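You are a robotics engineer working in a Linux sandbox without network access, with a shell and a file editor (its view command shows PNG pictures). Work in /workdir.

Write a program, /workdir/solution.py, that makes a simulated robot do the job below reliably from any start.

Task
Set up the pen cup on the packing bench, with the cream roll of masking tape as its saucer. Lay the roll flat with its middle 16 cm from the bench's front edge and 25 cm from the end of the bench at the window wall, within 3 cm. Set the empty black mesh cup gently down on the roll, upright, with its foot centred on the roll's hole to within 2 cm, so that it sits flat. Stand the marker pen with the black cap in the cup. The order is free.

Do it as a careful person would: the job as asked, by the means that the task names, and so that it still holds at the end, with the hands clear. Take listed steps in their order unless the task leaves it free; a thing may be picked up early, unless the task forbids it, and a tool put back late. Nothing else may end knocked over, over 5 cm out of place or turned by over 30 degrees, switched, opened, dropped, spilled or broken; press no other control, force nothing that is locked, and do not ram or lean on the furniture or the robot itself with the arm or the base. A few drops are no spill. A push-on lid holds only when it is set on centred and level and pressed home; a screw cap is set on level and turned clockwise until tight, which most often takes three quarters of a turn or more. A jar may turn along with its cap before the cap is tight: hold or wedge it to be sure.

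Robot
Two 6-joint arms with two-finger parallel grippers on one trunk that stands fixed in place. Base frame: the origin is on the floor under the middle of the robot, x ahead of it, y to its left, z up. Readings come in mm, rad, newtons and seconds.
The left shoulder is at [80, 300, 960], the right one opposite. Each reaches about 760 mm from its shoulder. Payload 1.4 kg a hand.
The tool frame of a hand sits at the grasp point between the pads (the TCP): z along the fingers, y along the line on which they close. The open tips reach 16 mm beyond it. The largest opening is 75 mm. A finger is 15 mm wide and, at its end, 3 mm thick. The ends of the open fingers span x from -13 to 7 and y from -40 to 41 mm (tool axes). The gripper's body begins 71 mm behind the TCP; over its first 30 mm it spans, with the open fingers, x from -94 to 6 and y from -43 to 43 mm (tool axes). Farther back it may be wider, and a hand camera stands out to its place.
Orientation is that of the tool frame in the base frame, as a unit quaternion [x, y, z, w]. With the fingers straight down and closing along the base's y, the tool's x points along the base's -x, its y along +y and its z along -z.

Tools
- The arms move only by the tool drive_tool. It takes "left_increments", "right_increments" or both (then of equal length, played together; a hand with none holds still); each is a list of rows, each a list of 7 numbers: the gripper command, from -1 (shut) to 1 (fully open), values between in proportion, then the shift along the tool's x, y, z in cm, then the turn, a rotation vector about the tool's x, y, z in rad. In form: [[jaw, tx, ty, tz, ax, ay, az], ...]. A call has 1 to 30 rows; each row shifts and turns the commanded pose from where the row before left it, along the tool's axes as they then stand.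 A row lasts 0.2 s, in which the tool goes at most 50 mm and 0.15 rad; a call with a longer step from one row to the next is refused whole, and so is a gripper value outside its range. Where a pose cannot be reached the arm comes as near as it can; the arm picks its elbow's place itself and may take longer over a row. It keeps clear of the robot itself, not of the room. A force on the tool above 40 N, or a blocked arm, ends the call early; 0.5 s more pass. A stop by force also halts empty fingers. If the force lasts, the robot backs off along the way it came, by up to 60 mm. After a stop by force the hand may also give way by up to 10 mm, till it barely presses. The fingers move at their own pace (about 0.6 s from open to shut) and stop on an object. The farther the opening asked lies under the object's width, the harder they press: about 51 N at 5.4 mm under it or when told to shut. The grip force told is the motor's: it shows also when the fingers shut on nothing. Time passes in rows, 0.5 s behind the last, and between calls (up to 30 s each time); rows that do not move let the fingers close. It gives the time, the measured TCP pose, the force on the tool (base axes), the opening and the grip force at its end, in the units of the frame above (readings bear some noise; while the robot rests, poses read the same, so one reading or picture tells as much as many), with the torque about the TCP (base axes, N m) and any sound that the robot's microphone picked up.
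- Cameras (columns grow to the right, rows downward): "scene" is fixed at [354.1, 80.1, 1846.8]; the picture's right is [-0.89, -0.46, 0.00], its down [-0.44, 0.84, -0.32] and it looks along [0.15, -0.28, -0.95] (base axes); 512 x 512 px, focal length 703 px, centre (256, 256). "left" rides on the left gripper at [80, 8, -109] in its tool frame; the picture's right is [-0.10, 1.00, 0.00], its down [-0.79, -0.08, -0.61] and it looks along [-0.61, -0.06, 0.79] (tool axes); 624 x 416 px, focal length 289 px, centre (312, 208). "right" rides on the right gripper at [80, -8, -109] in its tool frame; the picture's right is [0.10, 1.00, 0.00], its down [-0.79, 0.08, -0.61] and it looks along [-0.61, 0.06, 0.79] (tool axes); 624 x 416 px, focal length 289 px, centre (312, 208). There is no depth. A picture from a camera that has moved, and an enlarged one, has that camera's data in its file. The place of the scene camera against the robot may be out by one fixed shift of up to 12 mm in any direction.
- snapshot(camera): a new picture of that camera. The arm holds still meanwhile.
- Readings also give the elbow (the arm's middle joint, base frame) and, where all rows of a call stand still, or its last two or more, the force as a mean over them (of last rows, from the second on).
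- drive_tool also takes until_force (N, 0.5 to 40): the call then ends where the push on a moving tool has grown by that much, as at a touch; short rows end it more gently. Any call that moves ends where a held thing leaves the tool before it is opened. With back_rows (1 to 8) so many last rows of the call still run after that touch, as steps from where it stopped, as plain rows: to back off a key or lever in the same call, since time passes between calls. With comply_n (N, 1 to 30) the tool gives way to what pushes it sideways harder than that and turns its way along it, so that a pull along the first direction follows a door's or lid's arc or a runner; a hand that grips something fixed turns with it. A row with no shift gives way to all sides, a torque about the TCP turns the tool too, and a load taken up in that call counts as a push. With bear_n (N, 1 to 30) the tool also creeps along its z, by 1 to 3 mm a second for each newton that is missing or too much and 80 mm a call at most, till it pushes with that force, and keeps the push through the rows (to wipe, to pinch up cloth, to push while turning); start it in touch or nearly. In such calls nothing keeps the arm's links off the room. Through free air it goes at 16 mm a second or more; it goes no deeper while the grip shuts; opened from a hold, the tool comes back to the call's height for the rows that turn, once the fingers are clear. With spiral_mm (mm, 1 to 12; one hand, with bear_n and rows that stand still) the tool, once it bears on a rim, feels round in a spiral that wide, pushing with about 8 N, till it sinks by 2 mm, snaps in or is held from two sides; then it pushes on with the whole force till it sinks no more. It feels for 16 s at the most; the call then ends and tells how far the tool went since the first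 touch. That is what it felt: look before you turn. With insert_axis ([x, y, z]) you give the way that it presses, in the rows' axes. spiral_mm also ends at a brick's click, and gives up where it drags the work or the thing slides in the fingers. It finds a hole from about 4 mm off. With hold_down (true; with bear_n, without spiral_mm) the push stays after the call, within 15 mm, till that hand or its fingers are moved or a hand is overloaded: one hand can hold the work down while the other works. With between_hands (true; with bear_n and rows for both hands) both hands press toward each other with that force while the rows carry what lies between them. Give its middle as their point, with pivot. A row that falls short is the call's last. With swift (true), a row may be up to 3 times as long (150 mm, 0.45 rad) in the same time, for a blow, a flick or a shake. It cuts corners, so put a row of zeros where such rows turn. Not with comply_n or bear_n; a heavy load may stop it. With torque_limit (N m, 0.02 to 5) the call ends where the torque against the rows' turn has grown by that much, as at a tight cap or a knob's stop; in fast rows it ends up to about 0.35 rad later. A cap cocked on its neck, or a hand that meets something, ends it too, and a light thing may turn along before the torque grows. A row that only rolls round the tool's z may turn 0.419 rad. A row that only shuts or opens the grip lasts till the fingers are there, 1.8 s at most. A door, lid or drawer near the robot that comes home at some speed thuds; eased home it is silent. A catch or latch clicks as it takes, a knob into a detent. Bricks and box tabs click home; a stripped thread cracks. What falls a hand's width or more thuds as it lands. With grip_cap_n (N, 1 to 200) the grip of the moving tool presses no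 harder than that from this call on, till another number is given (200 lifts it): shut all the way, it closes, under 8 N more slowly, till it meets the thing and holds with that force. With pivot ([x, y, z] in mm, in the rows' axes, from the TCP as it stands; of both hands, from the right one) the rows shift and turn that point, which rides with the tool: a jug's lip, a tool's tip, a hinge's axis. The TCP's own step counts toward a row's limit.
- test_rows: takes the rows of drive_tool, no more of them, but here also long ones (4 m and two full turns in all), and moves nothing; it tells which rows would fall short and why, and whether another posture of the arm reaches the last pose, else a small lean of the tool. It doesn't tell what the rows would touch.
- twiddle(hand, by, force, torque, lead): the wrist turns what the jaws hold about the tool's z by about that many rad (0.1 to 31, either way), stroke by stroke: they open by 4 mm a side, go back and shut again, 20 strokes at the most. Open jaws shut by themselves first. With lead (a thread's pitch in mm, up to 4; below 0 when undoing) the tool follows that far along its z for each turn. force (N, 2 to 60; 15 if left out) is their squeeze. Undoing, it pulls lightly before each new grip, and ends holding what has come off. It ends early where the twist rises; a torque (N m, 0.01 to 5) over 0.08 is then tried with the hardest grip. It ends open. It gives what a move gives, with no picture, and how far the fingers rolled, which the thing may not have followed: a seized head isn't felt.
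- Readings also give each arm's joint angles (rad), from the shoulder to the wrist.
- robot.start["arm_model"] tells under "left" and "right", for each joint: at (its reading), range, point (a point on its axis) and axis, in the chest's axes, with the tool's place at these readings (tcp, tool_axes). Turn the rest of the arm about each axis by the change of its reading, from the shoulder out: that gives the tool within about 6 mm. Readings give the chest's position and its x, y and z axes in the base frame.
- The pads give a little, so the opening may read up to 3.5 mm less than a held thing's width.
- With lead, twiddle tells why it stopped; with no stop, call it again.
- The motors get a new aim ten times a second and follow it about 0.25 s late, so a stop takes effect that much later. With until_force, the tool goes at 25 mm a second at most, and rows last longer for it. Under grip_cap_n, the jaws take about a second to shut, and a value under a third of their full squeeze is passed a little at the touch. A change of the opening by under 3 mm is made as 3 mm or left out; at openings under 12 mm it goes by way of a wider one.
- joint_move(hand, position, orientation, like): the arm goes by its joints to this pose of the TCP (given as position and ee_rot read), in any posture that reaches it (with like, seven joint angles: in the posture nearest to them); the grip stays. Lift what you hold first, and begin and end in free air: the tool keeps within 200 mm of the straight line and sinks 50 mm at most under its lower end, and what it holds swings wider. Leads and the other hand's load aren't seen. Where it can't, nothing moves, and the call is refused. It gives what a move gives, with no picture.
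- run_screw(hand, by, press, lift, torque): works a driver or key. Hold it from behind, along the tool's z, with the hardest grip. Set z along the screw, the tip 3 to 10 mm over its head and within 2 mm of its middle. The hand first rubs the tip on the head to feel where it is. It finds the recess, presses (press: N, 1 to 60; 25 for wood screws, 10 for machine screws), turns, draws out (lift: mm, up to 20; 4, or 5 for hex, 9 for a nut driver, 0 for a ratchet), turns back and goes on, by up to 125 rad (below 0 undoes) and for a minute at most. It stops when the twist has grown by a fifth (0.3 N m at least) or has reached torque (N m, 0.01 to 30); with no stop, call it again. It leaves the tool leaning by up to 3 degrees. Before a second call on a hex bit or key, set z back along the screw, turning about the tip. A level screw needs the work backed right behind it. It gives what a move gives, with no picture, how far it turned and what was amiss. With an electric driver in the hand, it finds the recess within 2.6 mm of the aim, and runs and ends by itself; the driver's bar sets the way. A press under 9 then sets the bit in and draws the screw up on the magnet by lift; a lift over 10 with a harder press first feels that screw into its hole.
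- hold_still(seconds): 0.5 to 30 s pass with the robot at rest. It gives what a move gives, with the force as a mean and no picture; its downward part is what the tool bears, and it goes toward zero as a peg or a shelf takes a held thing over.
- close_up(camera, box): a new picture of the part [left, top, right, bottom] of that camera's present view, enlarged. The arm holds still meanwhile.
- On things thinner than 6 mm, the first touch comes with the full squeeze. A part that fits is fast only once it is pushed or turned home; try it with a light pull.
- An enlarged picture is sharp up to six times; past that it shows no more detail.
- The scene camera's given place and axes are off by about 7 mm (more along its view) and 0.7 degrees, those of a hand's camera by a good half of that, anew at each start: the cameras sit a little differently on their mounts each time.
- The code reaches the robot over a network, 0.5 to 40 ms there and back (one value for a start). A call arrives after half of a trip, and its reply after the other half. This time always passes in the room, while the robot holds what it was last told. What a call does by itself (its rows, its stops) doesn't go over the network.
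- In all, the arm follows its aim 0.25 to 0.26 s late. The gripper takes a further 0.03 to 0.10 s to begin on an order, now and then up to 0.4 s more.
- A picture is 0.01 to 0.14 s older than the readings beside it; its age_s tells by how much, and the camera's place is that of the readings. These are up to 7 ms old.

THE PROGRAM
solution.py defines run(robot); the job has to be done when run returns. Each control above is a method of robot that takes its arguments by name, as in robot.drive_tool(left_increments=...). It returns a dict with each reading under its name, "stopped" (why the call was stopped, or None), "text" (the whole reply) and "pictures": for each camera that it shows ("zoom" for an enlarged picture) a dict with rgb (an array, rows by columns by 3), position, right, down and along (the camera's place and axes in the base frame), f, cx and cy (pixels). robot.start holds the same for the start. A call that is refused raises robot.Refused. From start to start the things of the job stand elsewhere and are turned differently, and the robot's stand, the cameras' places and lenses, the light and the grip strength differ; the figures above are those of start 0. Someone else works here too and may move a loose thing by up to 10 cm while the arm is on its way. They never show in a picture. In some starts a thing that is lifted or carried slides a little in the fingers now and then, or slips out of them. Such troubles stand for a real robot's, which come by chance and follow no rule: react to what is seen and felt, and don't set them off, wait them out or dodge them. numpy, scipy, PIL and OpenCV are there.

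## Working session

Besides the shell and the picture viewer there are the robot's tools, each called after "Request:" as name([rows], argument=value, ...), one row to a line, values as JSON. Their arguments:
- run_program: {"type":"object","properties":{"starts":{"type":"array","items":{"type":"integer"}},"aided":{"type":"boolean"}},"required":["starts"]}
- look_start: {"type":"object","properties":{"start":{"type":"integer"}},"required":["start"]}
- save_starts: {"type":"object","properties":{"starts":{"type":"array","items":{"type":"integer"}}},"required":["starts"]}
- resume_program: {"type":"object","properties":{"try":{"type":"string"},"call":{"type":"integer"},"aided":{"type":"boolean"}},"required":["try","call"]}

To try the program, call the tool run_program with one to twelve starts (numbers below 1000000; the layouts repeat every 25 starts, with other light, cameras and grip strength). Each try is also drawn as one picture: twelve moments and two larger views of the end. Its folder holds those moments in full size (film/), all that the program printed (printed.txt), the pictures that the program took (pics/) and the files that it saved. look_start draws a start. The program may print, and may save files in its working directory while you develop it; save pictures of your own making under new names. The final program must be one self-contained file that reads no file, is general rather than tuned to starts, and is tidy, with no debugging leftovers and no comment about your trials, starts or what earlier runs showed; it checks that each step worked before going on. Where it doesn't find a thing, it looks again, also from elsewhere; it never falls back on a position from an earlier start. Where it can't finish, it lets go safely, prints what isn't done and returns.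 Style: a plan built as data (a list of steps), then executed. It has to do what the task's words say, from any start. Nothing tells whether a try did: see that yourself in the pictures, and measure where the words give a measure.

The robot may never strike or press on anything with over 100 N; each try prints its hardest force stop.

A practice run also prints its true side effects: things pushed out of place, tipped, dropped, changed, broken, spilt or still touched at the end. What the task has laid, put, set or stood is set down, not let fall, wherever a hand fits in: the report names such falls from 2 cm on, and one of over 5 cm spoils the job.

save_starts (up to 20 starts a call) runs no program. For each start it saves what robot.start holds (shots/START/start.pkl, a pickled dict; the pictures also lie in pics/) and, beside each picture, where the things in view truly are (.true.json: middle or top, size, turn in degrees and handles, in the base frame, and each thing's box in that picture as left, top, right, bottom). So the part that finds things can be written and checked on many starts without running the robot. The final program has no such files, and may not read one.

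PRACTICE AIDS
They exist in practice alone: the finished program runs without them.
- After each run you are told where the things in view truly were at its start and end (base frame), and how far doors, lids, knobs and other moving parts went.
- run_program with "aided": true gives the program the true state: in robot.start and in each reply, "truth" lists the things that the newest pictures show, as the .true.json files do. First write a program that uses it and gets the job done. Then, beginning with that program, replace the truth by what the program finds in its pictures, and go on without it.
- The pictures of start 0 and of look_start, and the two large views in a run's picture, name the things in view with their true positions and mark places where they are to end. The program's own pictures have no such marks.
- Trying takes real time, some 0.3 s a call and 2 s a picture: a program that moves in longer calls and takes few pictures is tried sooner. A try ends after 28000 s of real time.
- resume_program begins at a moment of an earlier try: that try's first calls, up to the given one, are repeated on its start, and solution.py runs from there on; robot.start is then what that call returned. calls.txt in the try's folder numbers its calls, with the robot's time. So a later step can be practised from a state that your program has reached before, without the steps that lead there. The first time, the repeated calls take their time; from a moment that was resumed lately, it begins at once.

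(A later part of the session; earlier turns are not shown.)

```bash
cd /workdir && cat src/1_see.py
```

```text
"""Lays the tape roll at its place on the bench, sets the mesh cup on it and stands the marker in the cup.

Things are found by fitting their outlines to the pictures. All places are kept as the scene camera sees
them; each hand learns from its own camera how its readings differ from that. Lengths are in mm.
"""
import copy
from dataclasses import dataclass
from itertools import product
from typing import Callable

import cv2
import numpy as np
from scipy.spatial.transform import Rotation, Slerp

FROM_FRONT, FROM_END = 160.0, 250.0
BENCH_TOP, SLAB = 850.0, 28.0
UP = np.array([0.0, 0.0, 1.0])
DARK, BRIGHT, PALE, MESH = range(4)
RANDOM = np.random.default_rng(0)


class Trouble(Exception):
    """A step went otherwise than planned: the robot lets go, looks again and retries."""


def unit(vector):
    vector = np.asarray(vector, float)
    return vector / np.maximum(np.linalg.norm(vector, axis=-1, keepdims=True), 1e-9)


def level(vector):
    return np.asarray(vector, float) * [1, 1, 0]


def norm(vector):
    return float(np.linalg.norm(vector))


def turn(rotvec):
    return Rotation.from_rotvec(rotvec).as_matrix()


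def rotvec_of(matrix):
    return Rotation.from_matrix(matrix).as_rotvec()


def angle_between(a, b):
    return float(np.arctan2(norm(np.cross(a, b)), np.dot(a, b)))


def swing_onto(a, b):
    """The least turn that takes direction a to direction b."""
    return turn(unit(np.cross(a, b)) * angle_between(a, b))


# ---------------------------------------------------------------- the things and how they are seen

@dataclass(frozen=True)
class Shape:
    """A solid of revolution; heights count along its axis from its middle, and each edge names the cue that
    is high on its inner side."""
    name: str
    radius: float
    length: float
    corners: tuple  # radius, height, outer (1) or inner (-1) wall, upper (1) or lower (-1) face, cue
    marks: tuple    # radius, height, the face's normal, the way to the inner side (both radial, axial), cue
    flanks: tuple   # radius, from height, to height, cue
    sure: float     # share of the outline that has to match


ROLL = Shape("roll", 56.0, 25.0,
             corners=((56, 12.5, 1, 1, PALE), (56, -12.5, 1, -1, PALE)),
             marks=((40.7, 12.5, (0, 1), (1, 0), BRIGHT),),
             flanks=((56, -11, 11, PALE),), sure=0.55)
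CUP = Shape("cup", 40.0, 98.0,
            corners=((40.8, 49, 1, 1, DARK), (40.8, 42.9, 1, -1, DARK), (37.8, 49, -1, 1, DARK),
                     (37.8, 42.7, -1, -1, DARK), (39.6, -49, 1, -1, DARK), (41, -39.5, 1, 1, DARK)),
            marks=(),
            flanks=((39.4, -36, 39, MESH), (40.8, 44.5, 47.5, MESH)), sure=0.55)
PEN = Shape("pen", 9.0, 135.0,
            corners=((7.2, 67.5, 1, 1, DARK), (8.2, -67.5, 1, -1, DARK)),
            marks=((8.5, 18.7, (1, 0), (0, -1), BRIGHT), (8.3, -59.5, (1, 0), (0, 1), BRIGHT)),
            flanks=((8.8, 22, 62, DARK), (8.4, -57, 16, PALE)), sure=0.7)


@dataclass
class Thing:
    """A shape at a place. The cup's axis points to its mouth, the pen's to its cap."""
    shape: Shape
    middle: np.ndarray
    axis: np.ndarray
    quality: float = 0.0
    share: float = 0.0

    def along(self, height):
        return self.middle + height * self.axis

    @property
    def foot(self):
        return self.along(-np.sign(self.axis[2]) * self.shape.length / 2)

    @property
    def tilt(self):
        return angle_between(self.axis, UP)

    @property
    def top(self):
        return self.middle[2] + half_height(self.shape, self.axis)

    @property
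    def bottom(self):
        return self.middle[2] - half_height(self.shape, self.axis)

    @property
    def sure(self):
        return self.quality >= self.shape.sure

    def levelled(self):
        """The thing standing plumb or lying level, whichever is nearer."""
        stands = self.shape is not PEN and abs(self.axis[2]) > 0.7
        return Thing(self.shape, self.middle, np.sign(self.axis[2]) * UP if stands else unit(level(self.axis)))

    def apart(self, other, distance):
        return norm(level(self.middle - other.middle)) > distance or angle_between(self.axis, other.axis) > 0.17

    def skin(self):
        """Points on the circles round its ends and its middle."""
        first = unit(np.cross(self.axis, [0.3, 0.5, 0.1]))
        ring = turn(np.outer(np.arange(12) * np.pi / 6, self.axis)) @ first * self.shape.radius
        return np.concatenate([self.along(k * self.shape.length) + ring for k in (-0.5, 0, 0.5)])


def half_height(shape, axis):
    upright = np.minimum(np.abs(axis[..., 2]), 1)
    return upright * shape.length / 2 + np.sqrt(1 - upright ** 2) * shape.radius


def eye_frames(middle, axis, eye):
    """For things at these places, the rows (towards the eye, sideways, axis)."""
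    out = eye - middle
    first = unit(out - np.sum(out * axis, -1, keepdims=True) * axis)
    return np.stack([first, np.cross(axis, first), axis], -2)


def outline(thing, eye):
    """The edge points that show, in the thing's eye frame, with their tangents, inward directions and cues."""
    shape = thing.shape
    far, _, high = eye_frames(thing.middle, thing.axis, eye) @ (eye - thing.middle)
    parts = []

    def circle(radius, height, inward, cue, shows):
        angle = np.linspace(-np.pi, np.pi, int(np.clip(1.2 * radius, 16, 64)), endpoint=False) + 0.04
        out = np.c_[np.cos(angle), np.sin(angle), 0 * angle]
        out = out[shows(far * out[:, 0] - radius, high - height)]
        parts.append((radius * out + height * UP, np.cross(UP, out), inward[0] * out + inward[1] * UP,
                      np.full(len(out), cue)))

    for radius, height, wall, face, cue in shape.corners:
        circle(radius, height, (-wall, -face), cue, lambda a, b: (wall * a > 0) != (face * b > 0))
    for radius, height, normal, inward, cue in shape.marks:
        circle(radius, height, inward, cue, lambda a, b: normal[0] * a + normal[1] * b > 0.15 * np.hypot(a, b))
    for radius, low, top, cue in shape.flanks:
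        if far > 1.5 * radius:
            heights = np.linspace(low, top, max(3, int((top - low) / 5)))[:, None]
            ones = np.ones_like(heights)
            for sign in (1, -1):
                out = np.array([radius / far, sign * np.sqrt(1 - (radius / far) ** 2), 0.0])
                parts.append((radius * out + heights * UP, ones * UP, -ones * out, np.full(len(heights), cue)))
    points, tangents, inward, cues = (np.concatenate(column) for column in zip(*parts))
    keep = np.ones(len(points), bool)
    if shape is CUP:
        # An edge of the black rim doesn't show against the rim's other side or the cup's own floor.
        rays = points - [far, 0, high]
        share = (far ** 2 - np.sum(points[:, :2] ** 2, 1)) / np.sum(rays[:, :2] ** 2, 1)
        other = high + share * rays[:, 2]
        covered = (np.abs(other - 46 - 0.6 * inward[:, 2]) < 3.3) | (share > 1) & (other < -40)
        keep = (points[:, 2] < 40) | ~covered
    return points[keep], tangents[keep], inward[keep], cues[keep]


def disc(radius):
    return cv2.getStructuringElement(cv2.MORPH_ELLIPSE, (2 * round(radius) + 1,) * 2)


def robust_step(rows, offset, weight, prior, drift, scale):
    """A least-squares step that pays little heed to stray edges; prior and drift tie it to the first guess."""
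    step = np.zeros(rows.shape[1])
    for width in (3 * scale, 2 * scale, scale, scale):
        w = weight / (1 + ((offset - rows @ step) / width) ** 2) ** 2
        step = np.linalg.solve(rows.T @ (rows * w[:, None]) + prior, rows.T @ (w * offset) - prior @ drift)
    return step


class View:
    """A picture with its camera, and maps of its colours relative to the bench's wood."""

    def __init__(self, picture, wood=None):
        self.eye = np.array(picture["position"], float)
        self.axes = np.array([picture["right"], picture["down"], picture["along"]], float).T
        self.f = picture["f"]
        self.centre = np.array([picture["cx"], picture["cy"]]) - 0.5
        rgb = cv2.GaussianBlur(picture["rgb"].astype(np.float32), (0, 0), 0.6) + 8
        self.height, self.width = rgb.shape[:2]
        grey = rgb.mean(2)
        warm = np.log(rgb[..., 0] / rgb[..., 2])
        lit = grey > 0.7 * np.median(grey)
        woody = lit & (warm > max(0.2, np.percentile(warm[lit], 92) - 0.15))
        if wood is None or woody.mean() > 0.08:
            woody = woody if woody.any() else lit
            wood = np.median(warm[woody]), np.median(grey[woody])
        self.wood = wood
        self.warm = warm - wood[0]
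        self.light = np.log(grey / wood[1])
        shade = np.sqrt(grey / wood[1])
        pale = np.clip(-self.warm / 0.4, -0.2, 1.3) * np.clip((self.light + 0.9) / 0.4, 0, 1)
        black = 0.6 * np.clip(-self.warm / 0.7, 0, 1) - shade / 0.4
        zoom = self.f / max(self.eye[2] - BENCH_TOP, 150)
        solid = cv2.morphologyEx(black, cv2.MORPH_OPEN, disc(0.6 * zoom))
        filled = cv2.morphologyEx(black, cv2.MORPH_CLOSE, disc(2.0 * zoom))
        self.cues = np.stack([solid, shade / 0.25, pale, filled]).astype(np.float32)
        self.hidden = np.zeros((self.height, self.width), np.uint8)

    def copy(self):
        twin = copy.copy(self)
        twin.hidden = self.hidden.copy()
        return twin

    def project(self, points):
        local = (np.asarray(points, float) - self.eye) @ self.axes
        return local[..., :2] / np.maximum(local[..., 2:], 1.0) * self.f + self.centre

    def on_plane(self, pixels, height):
        rays = np.c_[(pixels - self.centre) / self.f, np.ones(len(pixels))] @ self.axes.T
        return self.eye + rays * ((height - self.eye[2]) / np.minimum(rays[:, 2:], -1e-3))

    def scale(self, point):
        """Pixels to the mm at this point."""
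        return self.f / norm(point - self.eye)

    def index(self, pixels):
        x, y = np.moveaxis(np.round(pixels).astype(int), -1, 0)
        return np.clip(y, 0, self.height - 1), np.clip(x, 0, self.width - 1)

    def hide(self, points, margin=3):
        """Leaves what lies behind the convex hull of these points out of all fits."""
        hull = cv2.convexHull(np.clip(self.project(points), -4000, 4000).round().astype(np.int32))
        cv2.fillConvexPoly(self.hidden, hull, 1)
        cv2.polylines(self.hidden, [hull], True, 1, 2 * int(margin) + 1)

    def shows(self, pixels):
        y, x = self.index(pixels)
        return (x > 2) & (x < self.width - 3) & (y > 2) & (y < self.height - 3) & (self.hidden[y, x] == 0)

    def edge_frame(self, points, tangents, inward):
        """The pixels of edge points, and the edges' outward normals in the picture."""
        pixels = self.project(points)
        normals = unit(self.project(points + 0.1 * tangents) - pixels)[..., ::-1] * [1, -1]
        wrong = np.sum(normals * (self.project(points + 0.1 * inward) - pixels), -1, keepdims=True) > 0
        return pixels, np.where(wrong, -normals, normals)

    def nearest_edges(self, pixels, normals, cues, reach):
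        """The offset along each normal to the likeliest step down of its cue, and that step's size."""
        offsets = np.arange(-reach - 2, reach + 2.01, 0.5)
        profile = np.zeros((len(pixels), len(offsets)), np.float32)
        for aside in (-1.0, 0.0, 1.0):
            base = pixels + aside * normals[:, ::-1] * [1, -1]
            grid = (base[:, None] + offsets[None, :, None] * normals[:, None]).astype(np.float32)
            for cue in np.unique(cues):
                profile[cues == cue] += cv2.remap(self.cues[cue], grid[cues == cue], None, cv2.INTER_LINEAR,
                                                  borderMode=cv2.BORDER_REPLICATE) / 3
        step = (profile[:, :-6] + profile[:, 1:-5] - profile[:, 5:-1] - profile[:, 6:]) / 2
        before, here, after = step[:, :-2], step[:, 1:-1], step[:, 2:]
        offsets = offsets[4:-4]
        merit = np.where((here >= before) & (here > after), np.minimum(here, 1), 0) * np.exp(-(offsets / reach) ** 2)
        best = np.arange(len(pixels)), merit.argmax(1)
        bend = np.minimum(before[best] + after[best] - 2 * here[best], -1e-6)
        fine = np.clip(0.25 * (before[best] - after[best]) / bend, -0.25, 0.25)
        return offsets[best[1]] + fine, np.where(merit[best] > 0, here[best], 0)

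    def pull(self, points, tangents, inward, cues, reach):
        """Which edge points show; for these their offsets to the picture's edges, the weights of the offsets,
        and how a shift of each point moves it across its edge. None if too few show."""
        pixels, normals = self.edge_frame(points, tangents, inward)
        seen = self.shows(pixels)
        if seen.sum() < 12:
            return None
        pixels, normals = pixels[seen], normals[seen]
        offset, size = self.nearest_edges(pixels, normals, cues[seen], reach)
        depth = (points[seen] - self.eye) @ self.axes[:, 2]
        slope = np.c_[self.f * normals, -np.sum(normals * (pixels - self.centre), 1)] / depth[:, None] @ self.axes.T
        return seen, offset, np.clip((size - 0.1) / 0.15, 0, 1), slope

    def contrast(self, points, tangents, inward, cues, maps, gap):
        """For each set of edge points, how well the blurred cue maps fall across its edges."""
        pixels, normals = self.edge_frame(points, tangents, inward)
        inner, outer = (maps[(cues, *self.index(pixels + way * gap * normals))] for way in (-1, 1))
        return np.where(self.shows(pixels), np.clip(inner - outer, -0.3, 0.6), 0.1).mean(-1)

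    def refine(self, guess, shift=10.0, swing=0.1):
        """Fits a thing's outline from a near guess; shift and swing (rad) say how far it is likely to be off.
        Shadow and glare blur smooth flanks, so their width is left a little free."""
        thing = Thing(guess.shape, np.array(guess.middle, float), guess.axis)
        scale = self.scale(thing.middle)
        prior = np.diag(2.0 / np.r_[np.broadcast_to(shift, 3), np.broadcast_to(swing, 3), scale, scale] ** 2)
        drift = np.zeros(8)
        widest = int(np.clip(4 * scale, 4, 10))
        for reach in (widest, widest, 4, 3, 3, 3):
            points, tangents, inward, cues = outline(thing, self.eye)
            frame = eye_frames(thing.middle, thing.axis, self.eye)
            pulled = self.pull(thing.middle + points @ frame, tangents @ frame, inward @ frame, cues, reach)
            if pulled is None:
                return Thing(guess.shape, guess.middle, guess.axis)
            seen, offset, weight, slope = pulled
            flanks = tangents[seen, 2:] * (cues[seen, None] == [DARK, PALE])
            rows = np.c_[slope, np.cross(points[seen] @ frame, slope), flanks]
            step = robust_step(rows, offset, weight, prior, drift, max(1.0, reach / 3))
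            thing.middle, thing.axis = thing.middle + step[:3], turn(step[3:6]) @ thing.axis
            drift[:6] += step[:6]
        thing.share = seen.mean()
        matched = np.abs(offset - rows @ step) < np.clip(0.8 * scale, 1.25, 2.2)
        thing.quality = float(np.mean(weight * matched)) * min(1.0, thing.share / 0.4)
        return thing

    def search(self, shape, middles, axes, shift=10.0, swing=0.1):
        """The best fit that starts from any of these many places."""
        if shape is PEN:
            pixels = self.project(middles - 5 * axes)
            white = self.shows(pixels) & (self.cues[PALE][self.index(pixels)] > 0.4)
            if white.any():
                middles, axes = middles[white], axes[white]
        sample = Thing(shape, middles.mean(0), axes[0])
        model = outline(sample, self.eye)
        gap = max(1.5, 3.2 * self.scale(sample.middle))
        maps = np.stack([cv2.GaussianBlur(cue, (0, 0), gap / 2) for cue in self.cues])
        for size, keep in ((14, 6000), (48, 600), (len(model[0]), 600)):
            points, tangents, inward, cues = (column[np.linspace(0, len(column) - 1, size).astype(int)]
                                              for column in model)
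            scores = []
            for k in range(0, len(middles), 4000):
                frames = eye_frames(middles[k:k + 4000], axes[k:k + 4000], self.eye)
                scores.append(self.contrast(middles[k:k + 4000, None] + points @ frames, tangents @ frames,
                                            inward @ frames, cues, maps, gap))
            order = np.argsort(-np.concatenate(scores))[:keep]
            middles, axes = middles[order], axes[order]
        fits = []
        while len(middles) and len(fits) < 10:
            fits.append(self.refine(Thing(shape, middles[0], axes[0]), shift, swing))
            apart = np.linalg.norm(middles - middles[0], axis=1) + 40 * np.linalg.norm(axes - axes[0], axis=1) > 7
            middles, axes = middles[apart], axes[apart]
        best = max(fits, key=lambda fit: fit.quality * fit.share ** 0.3)
        return max(best, self.refine(best, shift, swing), key=lambda fit: fit.quality)

    def search_near(self, guess, spread, swing=0.04, count=20000):
        """The best fit about a guess that may be off by this spread along, and this swing about, each base axis."""
        middles = guess.middle + RANDOM.normal(size=(count, 3)) * spread
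        axes = unit(guess.axis + np.cross(RANDOM.normal(size=(count, 3)) * swing, guess.axis))
        return self.search(guess.shape, middles, axes, swing=2 * np.array(swing))


def strewn(shape, centre, reach, tilts, count, lift=(0.0, 0.0)):
    """Random places on the bench within reach of a centre, with the axis tilted within a range (degrees)."""
    tilt, yaw = np.radians(RANDOM.uniform(*tilts, count)), RANDOM.uniform(0, 2 * np.pi, count)
    axes = np.c_[np.sin(tilt) * np.cos(yaw), np.sin(tilt) * np.sin(yaw), np.cos(tilt)]
    heights = BENCH_TOP + half_height(shape, axes) + RANDOM.uniform(*lift, count)
    return np.c_[centre[:2] + RANDOM.uniform(-reach, reach, (count, 2)), heights], axes
```

```bash
cd /workdir && cat src/2_hand.py
```

```text
# ---------------------------------------------------------------- the arms

UPPER_ARM, FOREARM, ELBOW_BEND, WRIST_LINK = 264.0, 252.1, 0.24, 74.0
WRIST = np.array([-44.0, 0.0, -166.5])
FULL_OPENING = 75.0
FINGER_TIP = np.array([[6, 0, 16], [6, 3, 16], [-6, 0, 16], [-6, 3, 16]], float)
FINGER_BLADE = np.array([[6, 7, -11], [-22, 6, -2], [6, 14, -27], [-40, 12, -25], [6, 21, -42], [6, 25, -58],
                         [6, 0, -58], [-60, 18, -45], [-60, 0, -45], [-90, 22, -60], [-90, 0, -60]], float)
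PALM = np.array([[x, y, z] for x in (8, -44, -94) for y in (-48, 0, 48) for z in (-62, -92)], float)
HOUSING = np.array([[x, y, z] for x, y in ((-10, 0), (-44, 34), (-44, -34), (-78, 0)) for z in (-125, -165, -205)]
                   + [[-135, 0, -165], [-135, 0, -205]], float)
CAMERA = np.array([[x, y, z] for x in (74, 108) for y in (-23, 23) for z in (-100, -136)] + [[35, 0, -128]], float)


@dataclass
class Pose:
    """The place and the axes (columns) of a tool, or of many."""
    at: np.ndarray
    axes: np.ndarray

    def __getitem__(self, index):
        return Pose(self.at[index], self.axes[index])

    def moved(self, shift):
        return Pose(self.at + shift, self.axes)

    def carry(self, points):
        """Points given in the tool's frame, in the base frame."""
        return self.at[..., None, :] + points @ np.swapaxes(self.axes, -1, -2)

    @property
    def heading(self):
        """The level direction in which the fingers lean, or would if they were raised."""
        return unit(np.cross(self.axes[..., 1], UP))


def tilted(heading, tilt):
    """The tool's axes with the fingers raised by tilt from straight down towards a level heading."""
    across = np.cross(UP, heading)
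    fingers = np.sin(tilt) * heading - np.cos(tilt) * UP
    return np.c_[np.cross(across, fingers), across, fingers]


def turning(stages, share):
    """The axes at these shares of an even turn through the stages."""
    return Slerp(np.linspace(0, 1, len(stages)), Rotation.from_matrix(stages))(share).as_matrix()


def both_fingers(points, opening):
    points = points + [0, opening / 2, 0]
    return points, points * [1, -1, 1]


def finger_edges(opening):
    """The fingers' outline as the hand's camera sees it: points, tangents and inward directions."""
    strokes = (((6, 0.6, 14.4), (6, 1.9, 14.4), 3, (0, 0, -1)), ((6, 2.8, 12.4), (6, 7.2, -12.1), 10, (0, -1, 0)),
               ((6, 7.2, -12.1), (6, 20, -42.7), 10, (0, -1, 0)), ((-8, -0.3, 12.3), (-40, 1, -25.7), 12, (0, 1, 0)))
    points = np.concatenate([np.linspace(a, b, n) for a, b, n, _ in strokes])
    tangents = np.concatenate([np.tile(unit(np.subtract(b, a)), (n, 1)) for a, b, n, _ in strokes])
    inward = np.concatenate([np.tile(way, (n, 1)) for _, _, n, way in strokes])
    return (np.concatenate(both_fingers(points, opening)), np.concatenate(both_fingers(tangents, 0)),
            np.concatenate(both_fingers(inward, 0)))


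class Hand:
    """One arm. Its poses are told in the scene camera's frame; aim and read are in the robot's own."""

    def __init__(self, robot, name):
        self.robot, self.name = robot, name
        self.side = 1 if name == "left" else -1
        self.base = np.array(robot.start["chest position"]) + [60, 300 * self.side, 0]
        self.bias, self.twist, self.matched = np.zeros(3), np.eye(3), False
        self.mounts, self.wood = [], None
        self.jaw, self.parked = 1.0, False
        self.load = self.origin = None
        self.note(robot.start)
        self.aim = self.read
        self.make_view(robot.start["pictures"][name])

    def note(self, reply):
        self.read = Pose(np.array(reply[self.name + "_position"], float),
                         Rotation.from_quat(reply[self.name + "_ee_rot"]).as_matrix())
        self.opening = reply[self.name + "_opening"]
        self.bearing = reply[self.name + "_wrist_force"][2]
        self.elbow = np.array(reply[self.name + "_elbow"], float)

    @property
    def pose(self):
        return Pose(self.read.at - self.bias, self.read.axes @ self.twist)

    @property
    def aimed(self):
        return Pose(self.aim.at - self.bias, self.aim.axes @ self.twist)

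    def as_read(self, pose):
        return Pose(pose.at + self.bias, pose.axes @ self.twist.T)

    def outward(self, point):
        return unit(level(point - self.base))

    def joint_slack(self, read):
        """How far poses keep from the arm's limits, in mm of reach or hundredths of a rad."""
        wrist = read.at + read.axes @ WRIST - self.base
        out = unit(level(wrist))
        x, z = read.axes[..., 0], read.axes[..., 2]
        swing = np.arcsin(np.clip(np.sum(z * np.cross(UP, out), -1), -1, 1))
        pitch = np.arctan2(np.sum(z * out, -1), z[..., 2]) % (2 * np.pi)
        unrolled = np.cos(pitch)[..., None] * out - np.sin(pitch)[..., None] * UP
        roll = np.arctan2(np.sum(x * np.cross(z, unrolled), -1), np.sum(x * unrolled, -1))
        ahead = np.sum(wrist * out, -1) - 20 - WRIST_LINK * np.sin(pitch)
        above = wrist[..., 2] - WRIST_LINK * np.cos(pitch)
        stretch = np.hypot(ahead, above)
        fold = np.arccos(np.clip((stretch ** 2 - UPPER_ARM ** 2 - FOREARM ** 2) / (2 * UPPER_ARM * FOREARM), -1, 1))
        shoulder = np.arctan2(ahead, above) - np.arctan2(FOREARM * np.sin(fold), UPPER_ARM + FOREARM * np.cos(fold))
        angles = np.min([1.536 - np.abs(pitch - shoulder - fold - ELBOW_BEND), 1.536 - np.abs(swing),
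                         2.059 - np.abs(roll), 2.7 - fold, shoulder + 0.75], 0)
        return np.minimum(UPPER_ARM + FOREARM - stretch, 100 * angles)

    def slack(self, pose):
        return self.joint_slack(self.as_read(pose))

    # -- moving

    def play(self, rows):
        reply = self.robot.drive_tool(**{self.name + "_increments": np.array(rows, float).tolist()})
        self.note(reply)
        self.parked = False
        if reply["stopped"] or "out of reach" in reply["text"]:
            self.aim = self.read
        if reply["stopped"]:
            raise Trouble(f"the {self.name} hand was stopped: {reply['stopped']}")

    def drive(self, aims, pace):
        """Leads the aim through these poses (as read), easing in and out, at most pace mm a row."""
        places = np.array([self.aim.at, *aims.at])
        turns = Rotation.from_matrix([self.aim.axes, *aims.axes])
        effort = np.maximum(np.linalg.norm(np.diff(places, axis=0), axis=1) / pace,
                            (turns[1:] * turns[:-1].inv()).magnitude() / 0.11)
        clock = np.r_[0, np.cumsum(effort + 1e-6)]
        count = int(np.ceil(clock[-1])) + (2 if clock[-1] > 1.5 else 0)
        speeds = np.minimum(1, np.minimum(np.arange(1, count + 1), np.arange(count, 0, -1)) / 3)
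        times = np.minimum(np.cumsum(speeds) / speeds.sum(), 1) * clock[-1]
        steps = Pose(np.transpose([np.interp(times, clock, column) for column in places.T]),
                     Slerp(clock, turns)(times).as_matrix())
        least = min(1.0, self.joint_slack(self.aim) - 0.1)
        for _ in range(30):
            beyond = self.joint_slack(steps) < least
            steps.at[beyond] -= unit(steps.at[beyond] + steps.axes[beyond] @ WRIST - self.base)
        if beyond.any():
            raise Trouble(f"the {self.name} arm can't reach that far")
        for first in range(0, count, 30):
            rows = []
            for k in range(first, min(count, first + 30)):
                back = self.aim.axes.T
                rows.append([self.jaw, *(back @ (steps.at[k] - self.aim.at) / 10), *rotvec_of(back @ steps.axes[k])])
                self.aim = steps[k]
            self.play(rows)

    def follow(self, path, pace=30.0):
        self.drive(self.as_read(path), pace)

    def nudge(self, shift, swing=np.zeros(3), pace=8.0):
        self.drive(Pose(np.array([self.aim.at + shift]), np.array([turn(swing) @ self.aim.axes])), pace)

    def reach(self, pose, within=2.0, pace=10.0, tries=5):
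        """Goes straight to a near pose, and trims the aim until the soft joints have really got there."""
        for attempt in range(tries):
            miss, swing = pose.at - self.pose.at, rotvec_of(pose.axes @ self.pose.axes.T)
            if norm(miss) < within and norm(swing) < 0.012 * within:
                return
            if attempt and norm(self.aim.at - self.read.at) > 30:
                break
            self.nudge(miss, swing, pace)
        if norm(pose.at - self.pose.at) > within + 7:
            raise Trouble(f"the {self.name} hand doesn't get where it is sent")

    def sink(self, pose, near):
        """Comes down on a pose in short steps, and tells how far over it the tool has come to rest. Friction in
        the joints halts it now and then, so a halt is a touch only this near the pose or under a clear load.
        After a touch it eases off, so that nothing springs when the fingers open."""
        lost = 0.0
        for _ in range(45):
            miss, swing = pose.at - self.pose.at, rotvec_of(pose.axes @ self.pose.axes.T)
            high = -miss[2]
            loaded = self.bearing > 5 or self.read.at[2] - self.aim.at[2] > 26
            touches = lost > 4 and (high < near or loaded)
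            if touches:
                self.nudge((lost - 2) * UP)
            if touches or high < 0.8:
                return high
            step = min(12.0, max(0.6 * high, min(high + 0.7, 3.0)))
            trim = 0.5 * (high > max(near, 4) and not lost)
            self.nudge(np.clip(trim * level(miss), -2, 2) - step * UP, trim * swing, pace=5.0)
            gone = high + pose.at[2] - self.pose.at[2]
            lost = lost + step - gone if gone < 0.4 * step else 0.0
        raise Trouble(f"the {self.name} hand doesn't come down")

    def set_jaw(self, opening):
        self.jaw = 2 * opening / FULL_OPENING - 1
        self.play([[self.jaw, 0, 0, 0, 0, 0, 0]] * 2)

    # -- what it is made of and what it holds

    def hull(self, opening=None):
        """Points of the hand in the tool's frame: the finger tips, and all the rest."""
        opening = self.opening if opening is None else opening
        return (np.concatenate(both_fingers(FINGER_TIP, opening)),
                np.concatenate([*both_fingers(FINGER_BLADE, opening), PALM, HOUSING, CAMERA]))

    def hold(self, thing):
        pose = self.pose
        self.load = Thing(thing.shape, pose.axes.T @ (thing.middle - pose.at), pose.axes.T @ thing.axis)

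    @property
    def held(self):
        pose = self.pose
        return Thing(self.load.shape, pose.at + pose.axes @ self.load.middle, pose.axes @ self.load.axis)

    def hide_from(self, view):
        """Masks this arm in the scene camera's view."""
        pose = self.pose
        margin = (6 if self.matched else 25) * view.scale(pose.at)
        fingers = np.concatenate(both_fingers(np.r_[FINGER_TIP, FINGER_BLADE], self.opening))
        for part in (fingers, np.r_[PALM, HOUSING], CAMERA):
            view.hide(pose.carry(part), margin)
        wrist, ahead = pose.carry(WRIST[None])[0], pose.axes[:, 2]
        motor = wrist + 65 * unit(np.cross(ahead, np.cross(UP, self.outward(wrist))))
        for part in ([wrist, motor], [wrist, wrist - WRIST_LINK * ahead, self.elbow - self.bias]):
            view.hide(part, margin + 40 * view.scale(wrist))

    # -- its camera

    def look(self):
        return self.make_view(self.robot.snapshot(camera=self.name)["pictures"][self.name])

    def make_view(self, picture):
        view = View(picture, self.wood)
        self.wood = view.wood
        if len(self.mounts) < 5 and self.opening > 30 and self.load is None:
            self.find_mount(view)
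        mount = np.median(self.mounts, 0) if self.mounts else np.zeros(3)
        pose, back = self.pose, self.read.axes.T
        view.eye = pose.at + pose.axes @ (back @ (view.eye - self.read.at) - mount)
        view.axes = pose.axes @ back @ view.axes
        for finger in both_fingers(np.r_[FINGER_TIP, FINGER_BLADE], self.opening):
            view.hide(pose.carry(finger))
        view.hide(pose.carry(np.r_[PALM, [[6, -45, -52], [6, 45, -52]]]))
        return view

    def find_mount(self, view):
        """Measures how the camera sits, from where its picture shows the open fingers."""
        points, tangents, inward = finger_edges(self.opening)
        points, tangents, inward = self.read.carry(points), tangents @ self.read.axes.T, inward @ self.read.axes.T
        cues = np.full(len(points), DARK)
        shifts = RANDOM.normal(size=(5000, 3)) * 4.5
        maps = cv2.GaussianBlur(view.cues[DARK], (0, 0), 1.5)[None]
        shift = shifts[view.contrast(points + shifts[:, None], tangents, inward, cues, maps, 3).argmax()]
        for reach in (6, 4, 3, 2, 2):
            _, offset, weight, slope = view.pull(points + shift, tangents, inward, cues, reach)
            shift = shift + robust_step(slope, offset, weight, np.eye(3) / 30, shift, 1.0)
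        if np.mean(weight * (np.abs(offset) < 1.2)) > 0.72:
            self.mounts.append(self.read.axes.T @ shift)

    def match(self, seen, known, pose):
        """Corrects this arm's frame so that a thing which its camera saw from a pose falls where it is known to be."""
        lying = abs(known.axis[2]) < 0.5
        swing = swing_onto(*(level(thing.axis) if lying else thing.axis for thing in (seen, known)))
        self.bias = self.bias + pose.at + swing @ (seen.middle - pose.at) - known.middle
        self.twist = self.twist @ pose.axes.T @ swing @ pose.axes
        self.matched = True
```

```bash
cd /workdir && cat src/3_bench.py
```

```text
# ---------------------------------------------------------------- the bench and the room over it

CELL, CLUTTER_HEIGHT, WALL_GAP = 5.0, 75.0, 115.0


def find_corner(view):
    """The front corner of the bench at the window wall, and the directions (back, along) away from it."""
    wood = ((view.warm > -0.17) & (view.light > -0.7)).astype(np.uint8)
    wood = cv2.morphologyEx(wood, cv2.MORPH_OPEN, np.ones((5, 5), np.uint8))
    contours = cv2.findContours(wood, cv2.RETR_EXTERNAL, cv2.CHAIN_APPROX_NONE)[0]
    if not contours:
        return None
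    pixels = max(contours, key=cv2.contourArea)[:, 0].astype(float)
    pixels = pixels[view.shows(pixels)]
    points = view.on_plane(pixels, BENCH_TOP)
    points = points[np.linalg.norm(points - view.eye, axis=1) < 1800]
    if len(points) < 100:
        return None
    best = None
    for yaw in np.radians(np.arange(-20, 20.1, 0.2)):
        ways = turn(yaw * UP)[:, :2].T
        depth = points @ ways.T
        edges = np.percentile(depth, 2, axis=0)
        on_edge = np.abs(depth - edges - 1) < 2.5
        if best is None or on_edge.sum() > best[0].sum():
            best = on_edge, depth, ways
    on_edge, depth, ways = best
    corner = BENCH_TOP * UP
    for k, way in enumerate(ways):
        if on_edge[:, k].sum() < 25 or np.ptp(depth[on_edge[:, k], 1 - k]) < 70:
            return None
        edge = np.median(depth[on_edge[:, k], k]) - 0.5 / view.scale(points.mean(0))
        # From outside an edge, the wood ends at the lower side of the slab.
        outside = max(0.0, edge - view.eye @ way)
        corner = corner + way * (edge + outside * SLAB / (view.eye[2] - BENCH_TOP))
    return corner, ways


class Bench:
    """The bench's corner, the things of the job, and a map of whatever else stands about."""

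    def __init__(self, corner, ways):
        self.corner, self.ways = corner, ways
        self.things, self.pen_stands = {}, False
        cells = np.stack(np.meshgrid(np.arange(130), np.arange(150), indexing="ij"), -1)
        self.cells = corner + (cells + 0.5) * CELL @ ways
        self.free = np.full(self.cells.shape[:2], 1000.0)
        self.bare = np.zeros(self.cells.shape[:2])

    def spot(self, back, along):
        return self.corner + np.array([back, along]) @ self.ways

    def local(self, points):
        return (points - self.corner) @ self.ways.T

    def riders(self, shape):
        """The things that go along with this one."""
        return {CUP, PEN} if shape is CUP and self.pen_stands else {shape}

    def map_clutter(self, view):
        """Marks what is neither wood, nor flat white paper, nor a thing of the job."""
        seen = view.shows(view.project(self.cells))
        for thing in self.things.values():
            view.hide(thing.skin(), 4)
        pixels = view.project(self.cells)
        warm, light = view.warm[view.index(pixels)], view.light[view.index(pixels)]
        other = view.shows(pixels) & ((warm < -0.3) | (light < -0.6))
        paper = cv2.dilate((other & (light > 0.3)).astype(np.uint8), np.ones((3, 3), np.uint8)) > 0
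        standing = cv2.morphologyEx((other & ~paper).astype(np.uint8), cv2.MORPH_OPEN, np.ones((3, 3), np.uint8))
        self.free = cv2.distanceTransform(1 - standing, cv2.DIST_L2, 5) * CELL
        bare = np.pad((seen & ~paper & (standing == 0)).astype(np.uint8), 1)
        self.bare = cv2.distanceTransform(bare, cv2.DIST_L2, 5)[1:-1, 1:-1] * CELL

    @staticmethod
    def gap(points, thing):
        """The level distance of points from a thing."""
        half = level(thing.axis) * thing.shape.length / 2
        offset = level(points - thing.middle)
        share = np.clip(offset @ half / max(half @ half, 1e-6), -1, 1)
        return np.linalg.norm(offset - share[..., None] * half, axis=-1) - thing.shape.radius

    def lack(self, points, margin, without=(), floor=None):
        """How much higher each set of points would have to be to clear everything by the margin; floor is
        the margin over the bare bench where it is another."""
        local = self.local(points)
        need = np.where(local.min(-1) > -margin, BENCH_TOP + (margin if floor is None else floor), 0.0)
        cell = np.clip((local / CELL).astype(int), 0, np.array(self.free.shape) - 1)
        crowded = (self.free[cell[..., 0], cell[..., 1]] < margin) & (local.min(-1) > 0)
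        need = np.where(crowded, BENCH_TOP + CLUTTER_HEIGHT + margin, need)
        for shape, thing in self.things.items():
            if shape not in without:
                need = np.where(self.gap(points, thing) < margin, np.maximum(need, thing.top + margin), need)
        need = np.where(local[..., 1] < -WALL_GAP, 2000.0, need)
        return (need - points[..., 2]).max(-1)

    def lack_of(self, hand, pose, margin):
        """The same for a hand with its load."""
        points = np.concatenate([*hand.hull(), *([hand.load.skin()] if hand.load else [])])
        return self.lack(pose.carry(points), margin, self.riders(hand.load.shape) if hand.load else ())

    def crowding(self, points, without=(), floor=None):
        """A cost for each set of points that grows as it comes close to something; infinite if it touches."""
        return sum(np.where(self.lack(points, margin, without, floor) > 0, cost, 0.0)
                   for margin, cost in ((3, np.inf), (8, 25), (14, 10), (22, 4)))

    def has_room(self, thing, room):
        """Whether a thing would rest on bare bench, this far from the others and from the roll's place."""
        points = thing.skin()
        cell = np.clip((self.local(points) / CELL).astype(int), 0, np.array(self.bare.shape) - 1)
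        others = [other for other in self.things.values() if other.shape not in self.riders(thing.shape)]
        others.append(Thing(ROLL, self.spot(FROM_FRONT, FROM_END), UP))
        return self.bare[tuple(cell.T)].min() > 18 and all(self.gap(points, other).min() > room for other in others)

    def route(self, hand, end, margin):
        """A path to a pose that keeps the hand and its load clear, low where it can, and in reach; None if
        there is none."""
        start, share = hand.aimed, np.linspace(0, 1, 25)
        out = hand.outward((start.at + end.at) / 2)
        aside = np.cross(UP, out)
        bends = [a * out + b * aside + c * UP for a in (0, -60, -120, 60) for b in (0, -80, 80) for c in (0, -30)]
        turns = [turning([start.axes, end.axes], share ** timing) for timing in (1.0, 0.5, 2.0)]
        turns.append(turning([start.axes, tilted(out, 0.6), end.axes], share))
        least, best = min(2.0, hand.slack(start) - 0.1), (np.inf, None)
        for bend in bends:
            places = start.at + np.outer(share, end.at - start.at) + np.outer(np.sin(np.pi * share), bend)
            run = np.r_[0, np.cumsum(np.linalg.norm(np.diff(level(places), axis=0), axis=1) + 2)]
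            for rank, axes in enumerate(turns):
                lack = np.maximum(self.lack_of(hand, Pose(places, axes), margin), 0)
                lift = (lack - 1.2 * np.abs(run[:, None] - run)).max(1)
                path = Pose(places + np.outer(lift, UP), axes)
                slack = hand.slack(path).min()
                cost = run[-1] + 4 * lift.max() + 60 * lift[[0, -1]].any() + 5 * max(0, 8 - slack) + 15 * rank
                if slack > least and cost < best[0]:
                    best = cost, Pose(np.array([*path.at, end.at]), np.array([*axes, end.axes]))
        return best[1]


# ---------------------------------------------------------------- ways to take a thing and to put it down

@dataclass
class Grasp:
    """A way to hold a thing, from which the tool's pose follows for any place of the thing."""
    tilt: float     # of the fingers from the thing's axis (roll, cup) or from straight down (pen)
    turn: float     # about the thing's axis
    side: int       # which wall, or towards which end of the pen the camera stands
    offset: float = 0.0  # of the grip on the pen from its middle

    def pose(self, thing):
        return self.on_pen(thing) if thing.shape is PEN else self.on_wall(thing)

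    def depth(self, shape):
        """How far the finger tips dip under the thing's top. A low finger follows a curved wall only a short way."""
        return 19.0 if shape is not CUP else float(np.clip(26 / np.tan(self.tilt), 6.5, 18))

    def hover(self, thing):
        """The way from the grasp to a pose clear over it."""
        return (self.depth(thing.shape) + 17) * (UP if thing.shape is PEN else thing.axis)

    def on_wall(self, thing):
        """One finger inside and one outside, with the part that dips in centred on the wall's tangent."""
        wall, depth = 46.5 if thing.shape is ROLL else 38.0, self.depth(thing.shape)
        ahead = turn(self.turn * thing.axis) @ swing_onto(UP, thing.axis)[:, 0]
        across = np.cross(thing.axis, ahead)
        sin, cos = np.sin(self.tilt), np.cos(self.tilt)
        fingers = sin * ahead - cos * thing.axis
        back = -depth * sin / cos
        front = 12 * cos + (depth - 12 * sin) * np.tan(np.radians(42) - self.tilt)
        corner = thing.along(thing.shape.length / 2 - depth) + self.side * wall * across - (back + front) / 2 * ahead
        axes = np.c_[np.cross(across, fingers), across, fingers]
        return Pose(corner - axes @ FINGER_TIP[0], axes)

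    def on_pen(self, thing):
        """Across the barrel, with the finger tips just over the bench."""
        way = self.side * thing.axis
        across = unit(np.cross(-UP, way))
        frame = turn(self.turn * way) @ np.c_[way, across, np.cross(way, across)]
        depth = PEN.radius - 3.0 - PEN_OPENING / 2 * abs(np.sin(self.turn)) * 0.8
        lowest = 16 * np.cos(self.tilt) + 6 * abs(np.sin(self.tilt))
        at = thing.middle - (self.offset + 9 * np.sin(self.tilt)) * way + (depth - lowest) * frame[:, 2]
        return Pose(at, frame @ turn([0, self.tilt, 0]))


PEN_OPENING, PEN_GRIP = 36.0, 48.0
OPENING = {ROLL: 50.0, CUP: 40.0, PEN: PEN_OPENING}
WIDTH = {ROLL: (13.0, 26.0), CUP: (1.2, 14.0), PEN: (11.0, 22.0)}
HOVER = 36.0
# The cup's foot is hardly wider than the roll's hole. It stands firm when it is a little off the middle, so that
# one side bears well, and when the pen leans to that side.
CUP_OFFSET, CUP_FLOOR, PEN_LEAN = 7.0, 5.0, np.radians(12)


def grasps(shape, to_stand):
    """All ways to hold a thing, each with a cost. A pen that is to stand is held at an end, cap away if it can be."""
    if shape is PEN:
        if to_stand:
            return [(Grasp(np.radians(tilt), np.radians(roll), side, PEN_GRIP),
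                     1.6 * abs(roll) + 0.3 * abs(tilt - 8) + 1.2 * max(0, -tilt) + 35 * (side < 0))
                    for tilt in range(-14, 31, 4) for roll in range(-16, 17, 4) for side in (1, -1)]
        return [(Grasp(np.radians(tilt), np.radians(roll), side, offset),
                 1.6 * abs(roll) + 0.3 * abs(tilt) + 0.2 * abs(offset))
                for tilt in range(-48, 41, 8) for roll in range(-24, 25, 6) for side in (1, -1)
                for offset in (0, 45, -45)]
    best, steepest = (30, 50) if shape is ROLL else (38, 80)
    return [(Grasp(np.radians(tilt), np.radians(heading), side), 0.8 * abs(tilt - best) + (side < 0))
            for tilt in range(14, steepest + 1, 2) for heading in range(0, 360, 10) for side in (1, -1)]


def strain(hand, pose, lift):
    """A cost for each pose that the arm has to reach, also lifted: infinite if it can't, high if it hardly can."""
    slack = np.minimum(hand.slack(pose), hand.slack(pose.moved(lift)) + 2)
    askew = 1 - np.sum(pose.heading * hand.outward(pose.at), -1)
    return np.where(slack < 4.5, np.inf, 1.5 * np.maximum(0, 16 - slack) + 6 * np.maximum(0, 8 - slack) + 4 * askew)


@dataclass
class Placing:
    """How a held thing is to end after coming down from so much higher: its point anchor at the spot, its
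    direction up pointing towards, and, if it matters, one more of its directions roughly along another. The
    thing's own point and directions are given in the tool's frame."""
    anchor: np.ndarray
    up: np.ndarray
    spot: np.ndarray
    towards: np.ndarray
    lift: float
    along: tuple = ()

    def best(self, bench, hand, shape, near=None):
        """The cheapest pose of the tool for it, or the one turned least from a near pose, and its cost."""
        axes = turn(np.outer(np.radians(np.arange(0, 360, 5)), self.towards)) @ swing_onto(self.up, self.towards)
        if near is not None:
            axes = (swing_onto(near.axes @ self.up, self.towards) @ near.axes)[None]
        elif self.along:
            axes = axes[axes @ self.along[0] @ self.along[1] > 0.96]
        poses = Pose(self.spot - axes @ self.anchor, axes)
        cost = strain(hand, poses, self.lift * UP)
        if near is None and np.isfinite(cost).any():
            handled = {PEN, CUP} if shape is PEN else bench.riders(shape)
            cost = cost + bench.crowding(poses.carry(hand.hull(OPENING[shape])[1]), handled)
        return poses[cost.argmin()], cost.min()


def flat_on(spot, pointing=None):
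    """Makes the placing that stands a held roll or cup on a spot, or lays a held pen there, pointing so."""
    def placing(load, was_up):
        if load.shape is PEN:
            up = unit(was_up - (was_up @ load.axis) * load.axis)
            return Placing(load.middle - PEN.radius * up, up, spot, UP, HOVER, (load.axis, unit(level(pointing))))
        return Placing(load.along(-load.shape.length / 2), load.axis, spot, UP, HOVER + 8)
    return placing


def into(cup, way):
    """Makes the placing that stands a held pen on the middle of the cup's floor, leaning in a level direction."""
    def placing(load, _):
        down = np.sign(load.axis @ load.middle) * load.axis
        return Placing(load.middle + PEN.length / 2 * down, -down, cup.foot + CUP_FLOOR * UP,
                       np.cos(PEN_LEAN) * UP + np.sin(PEN_LEAN) * way, CUP.length + 26)
    return placing
```

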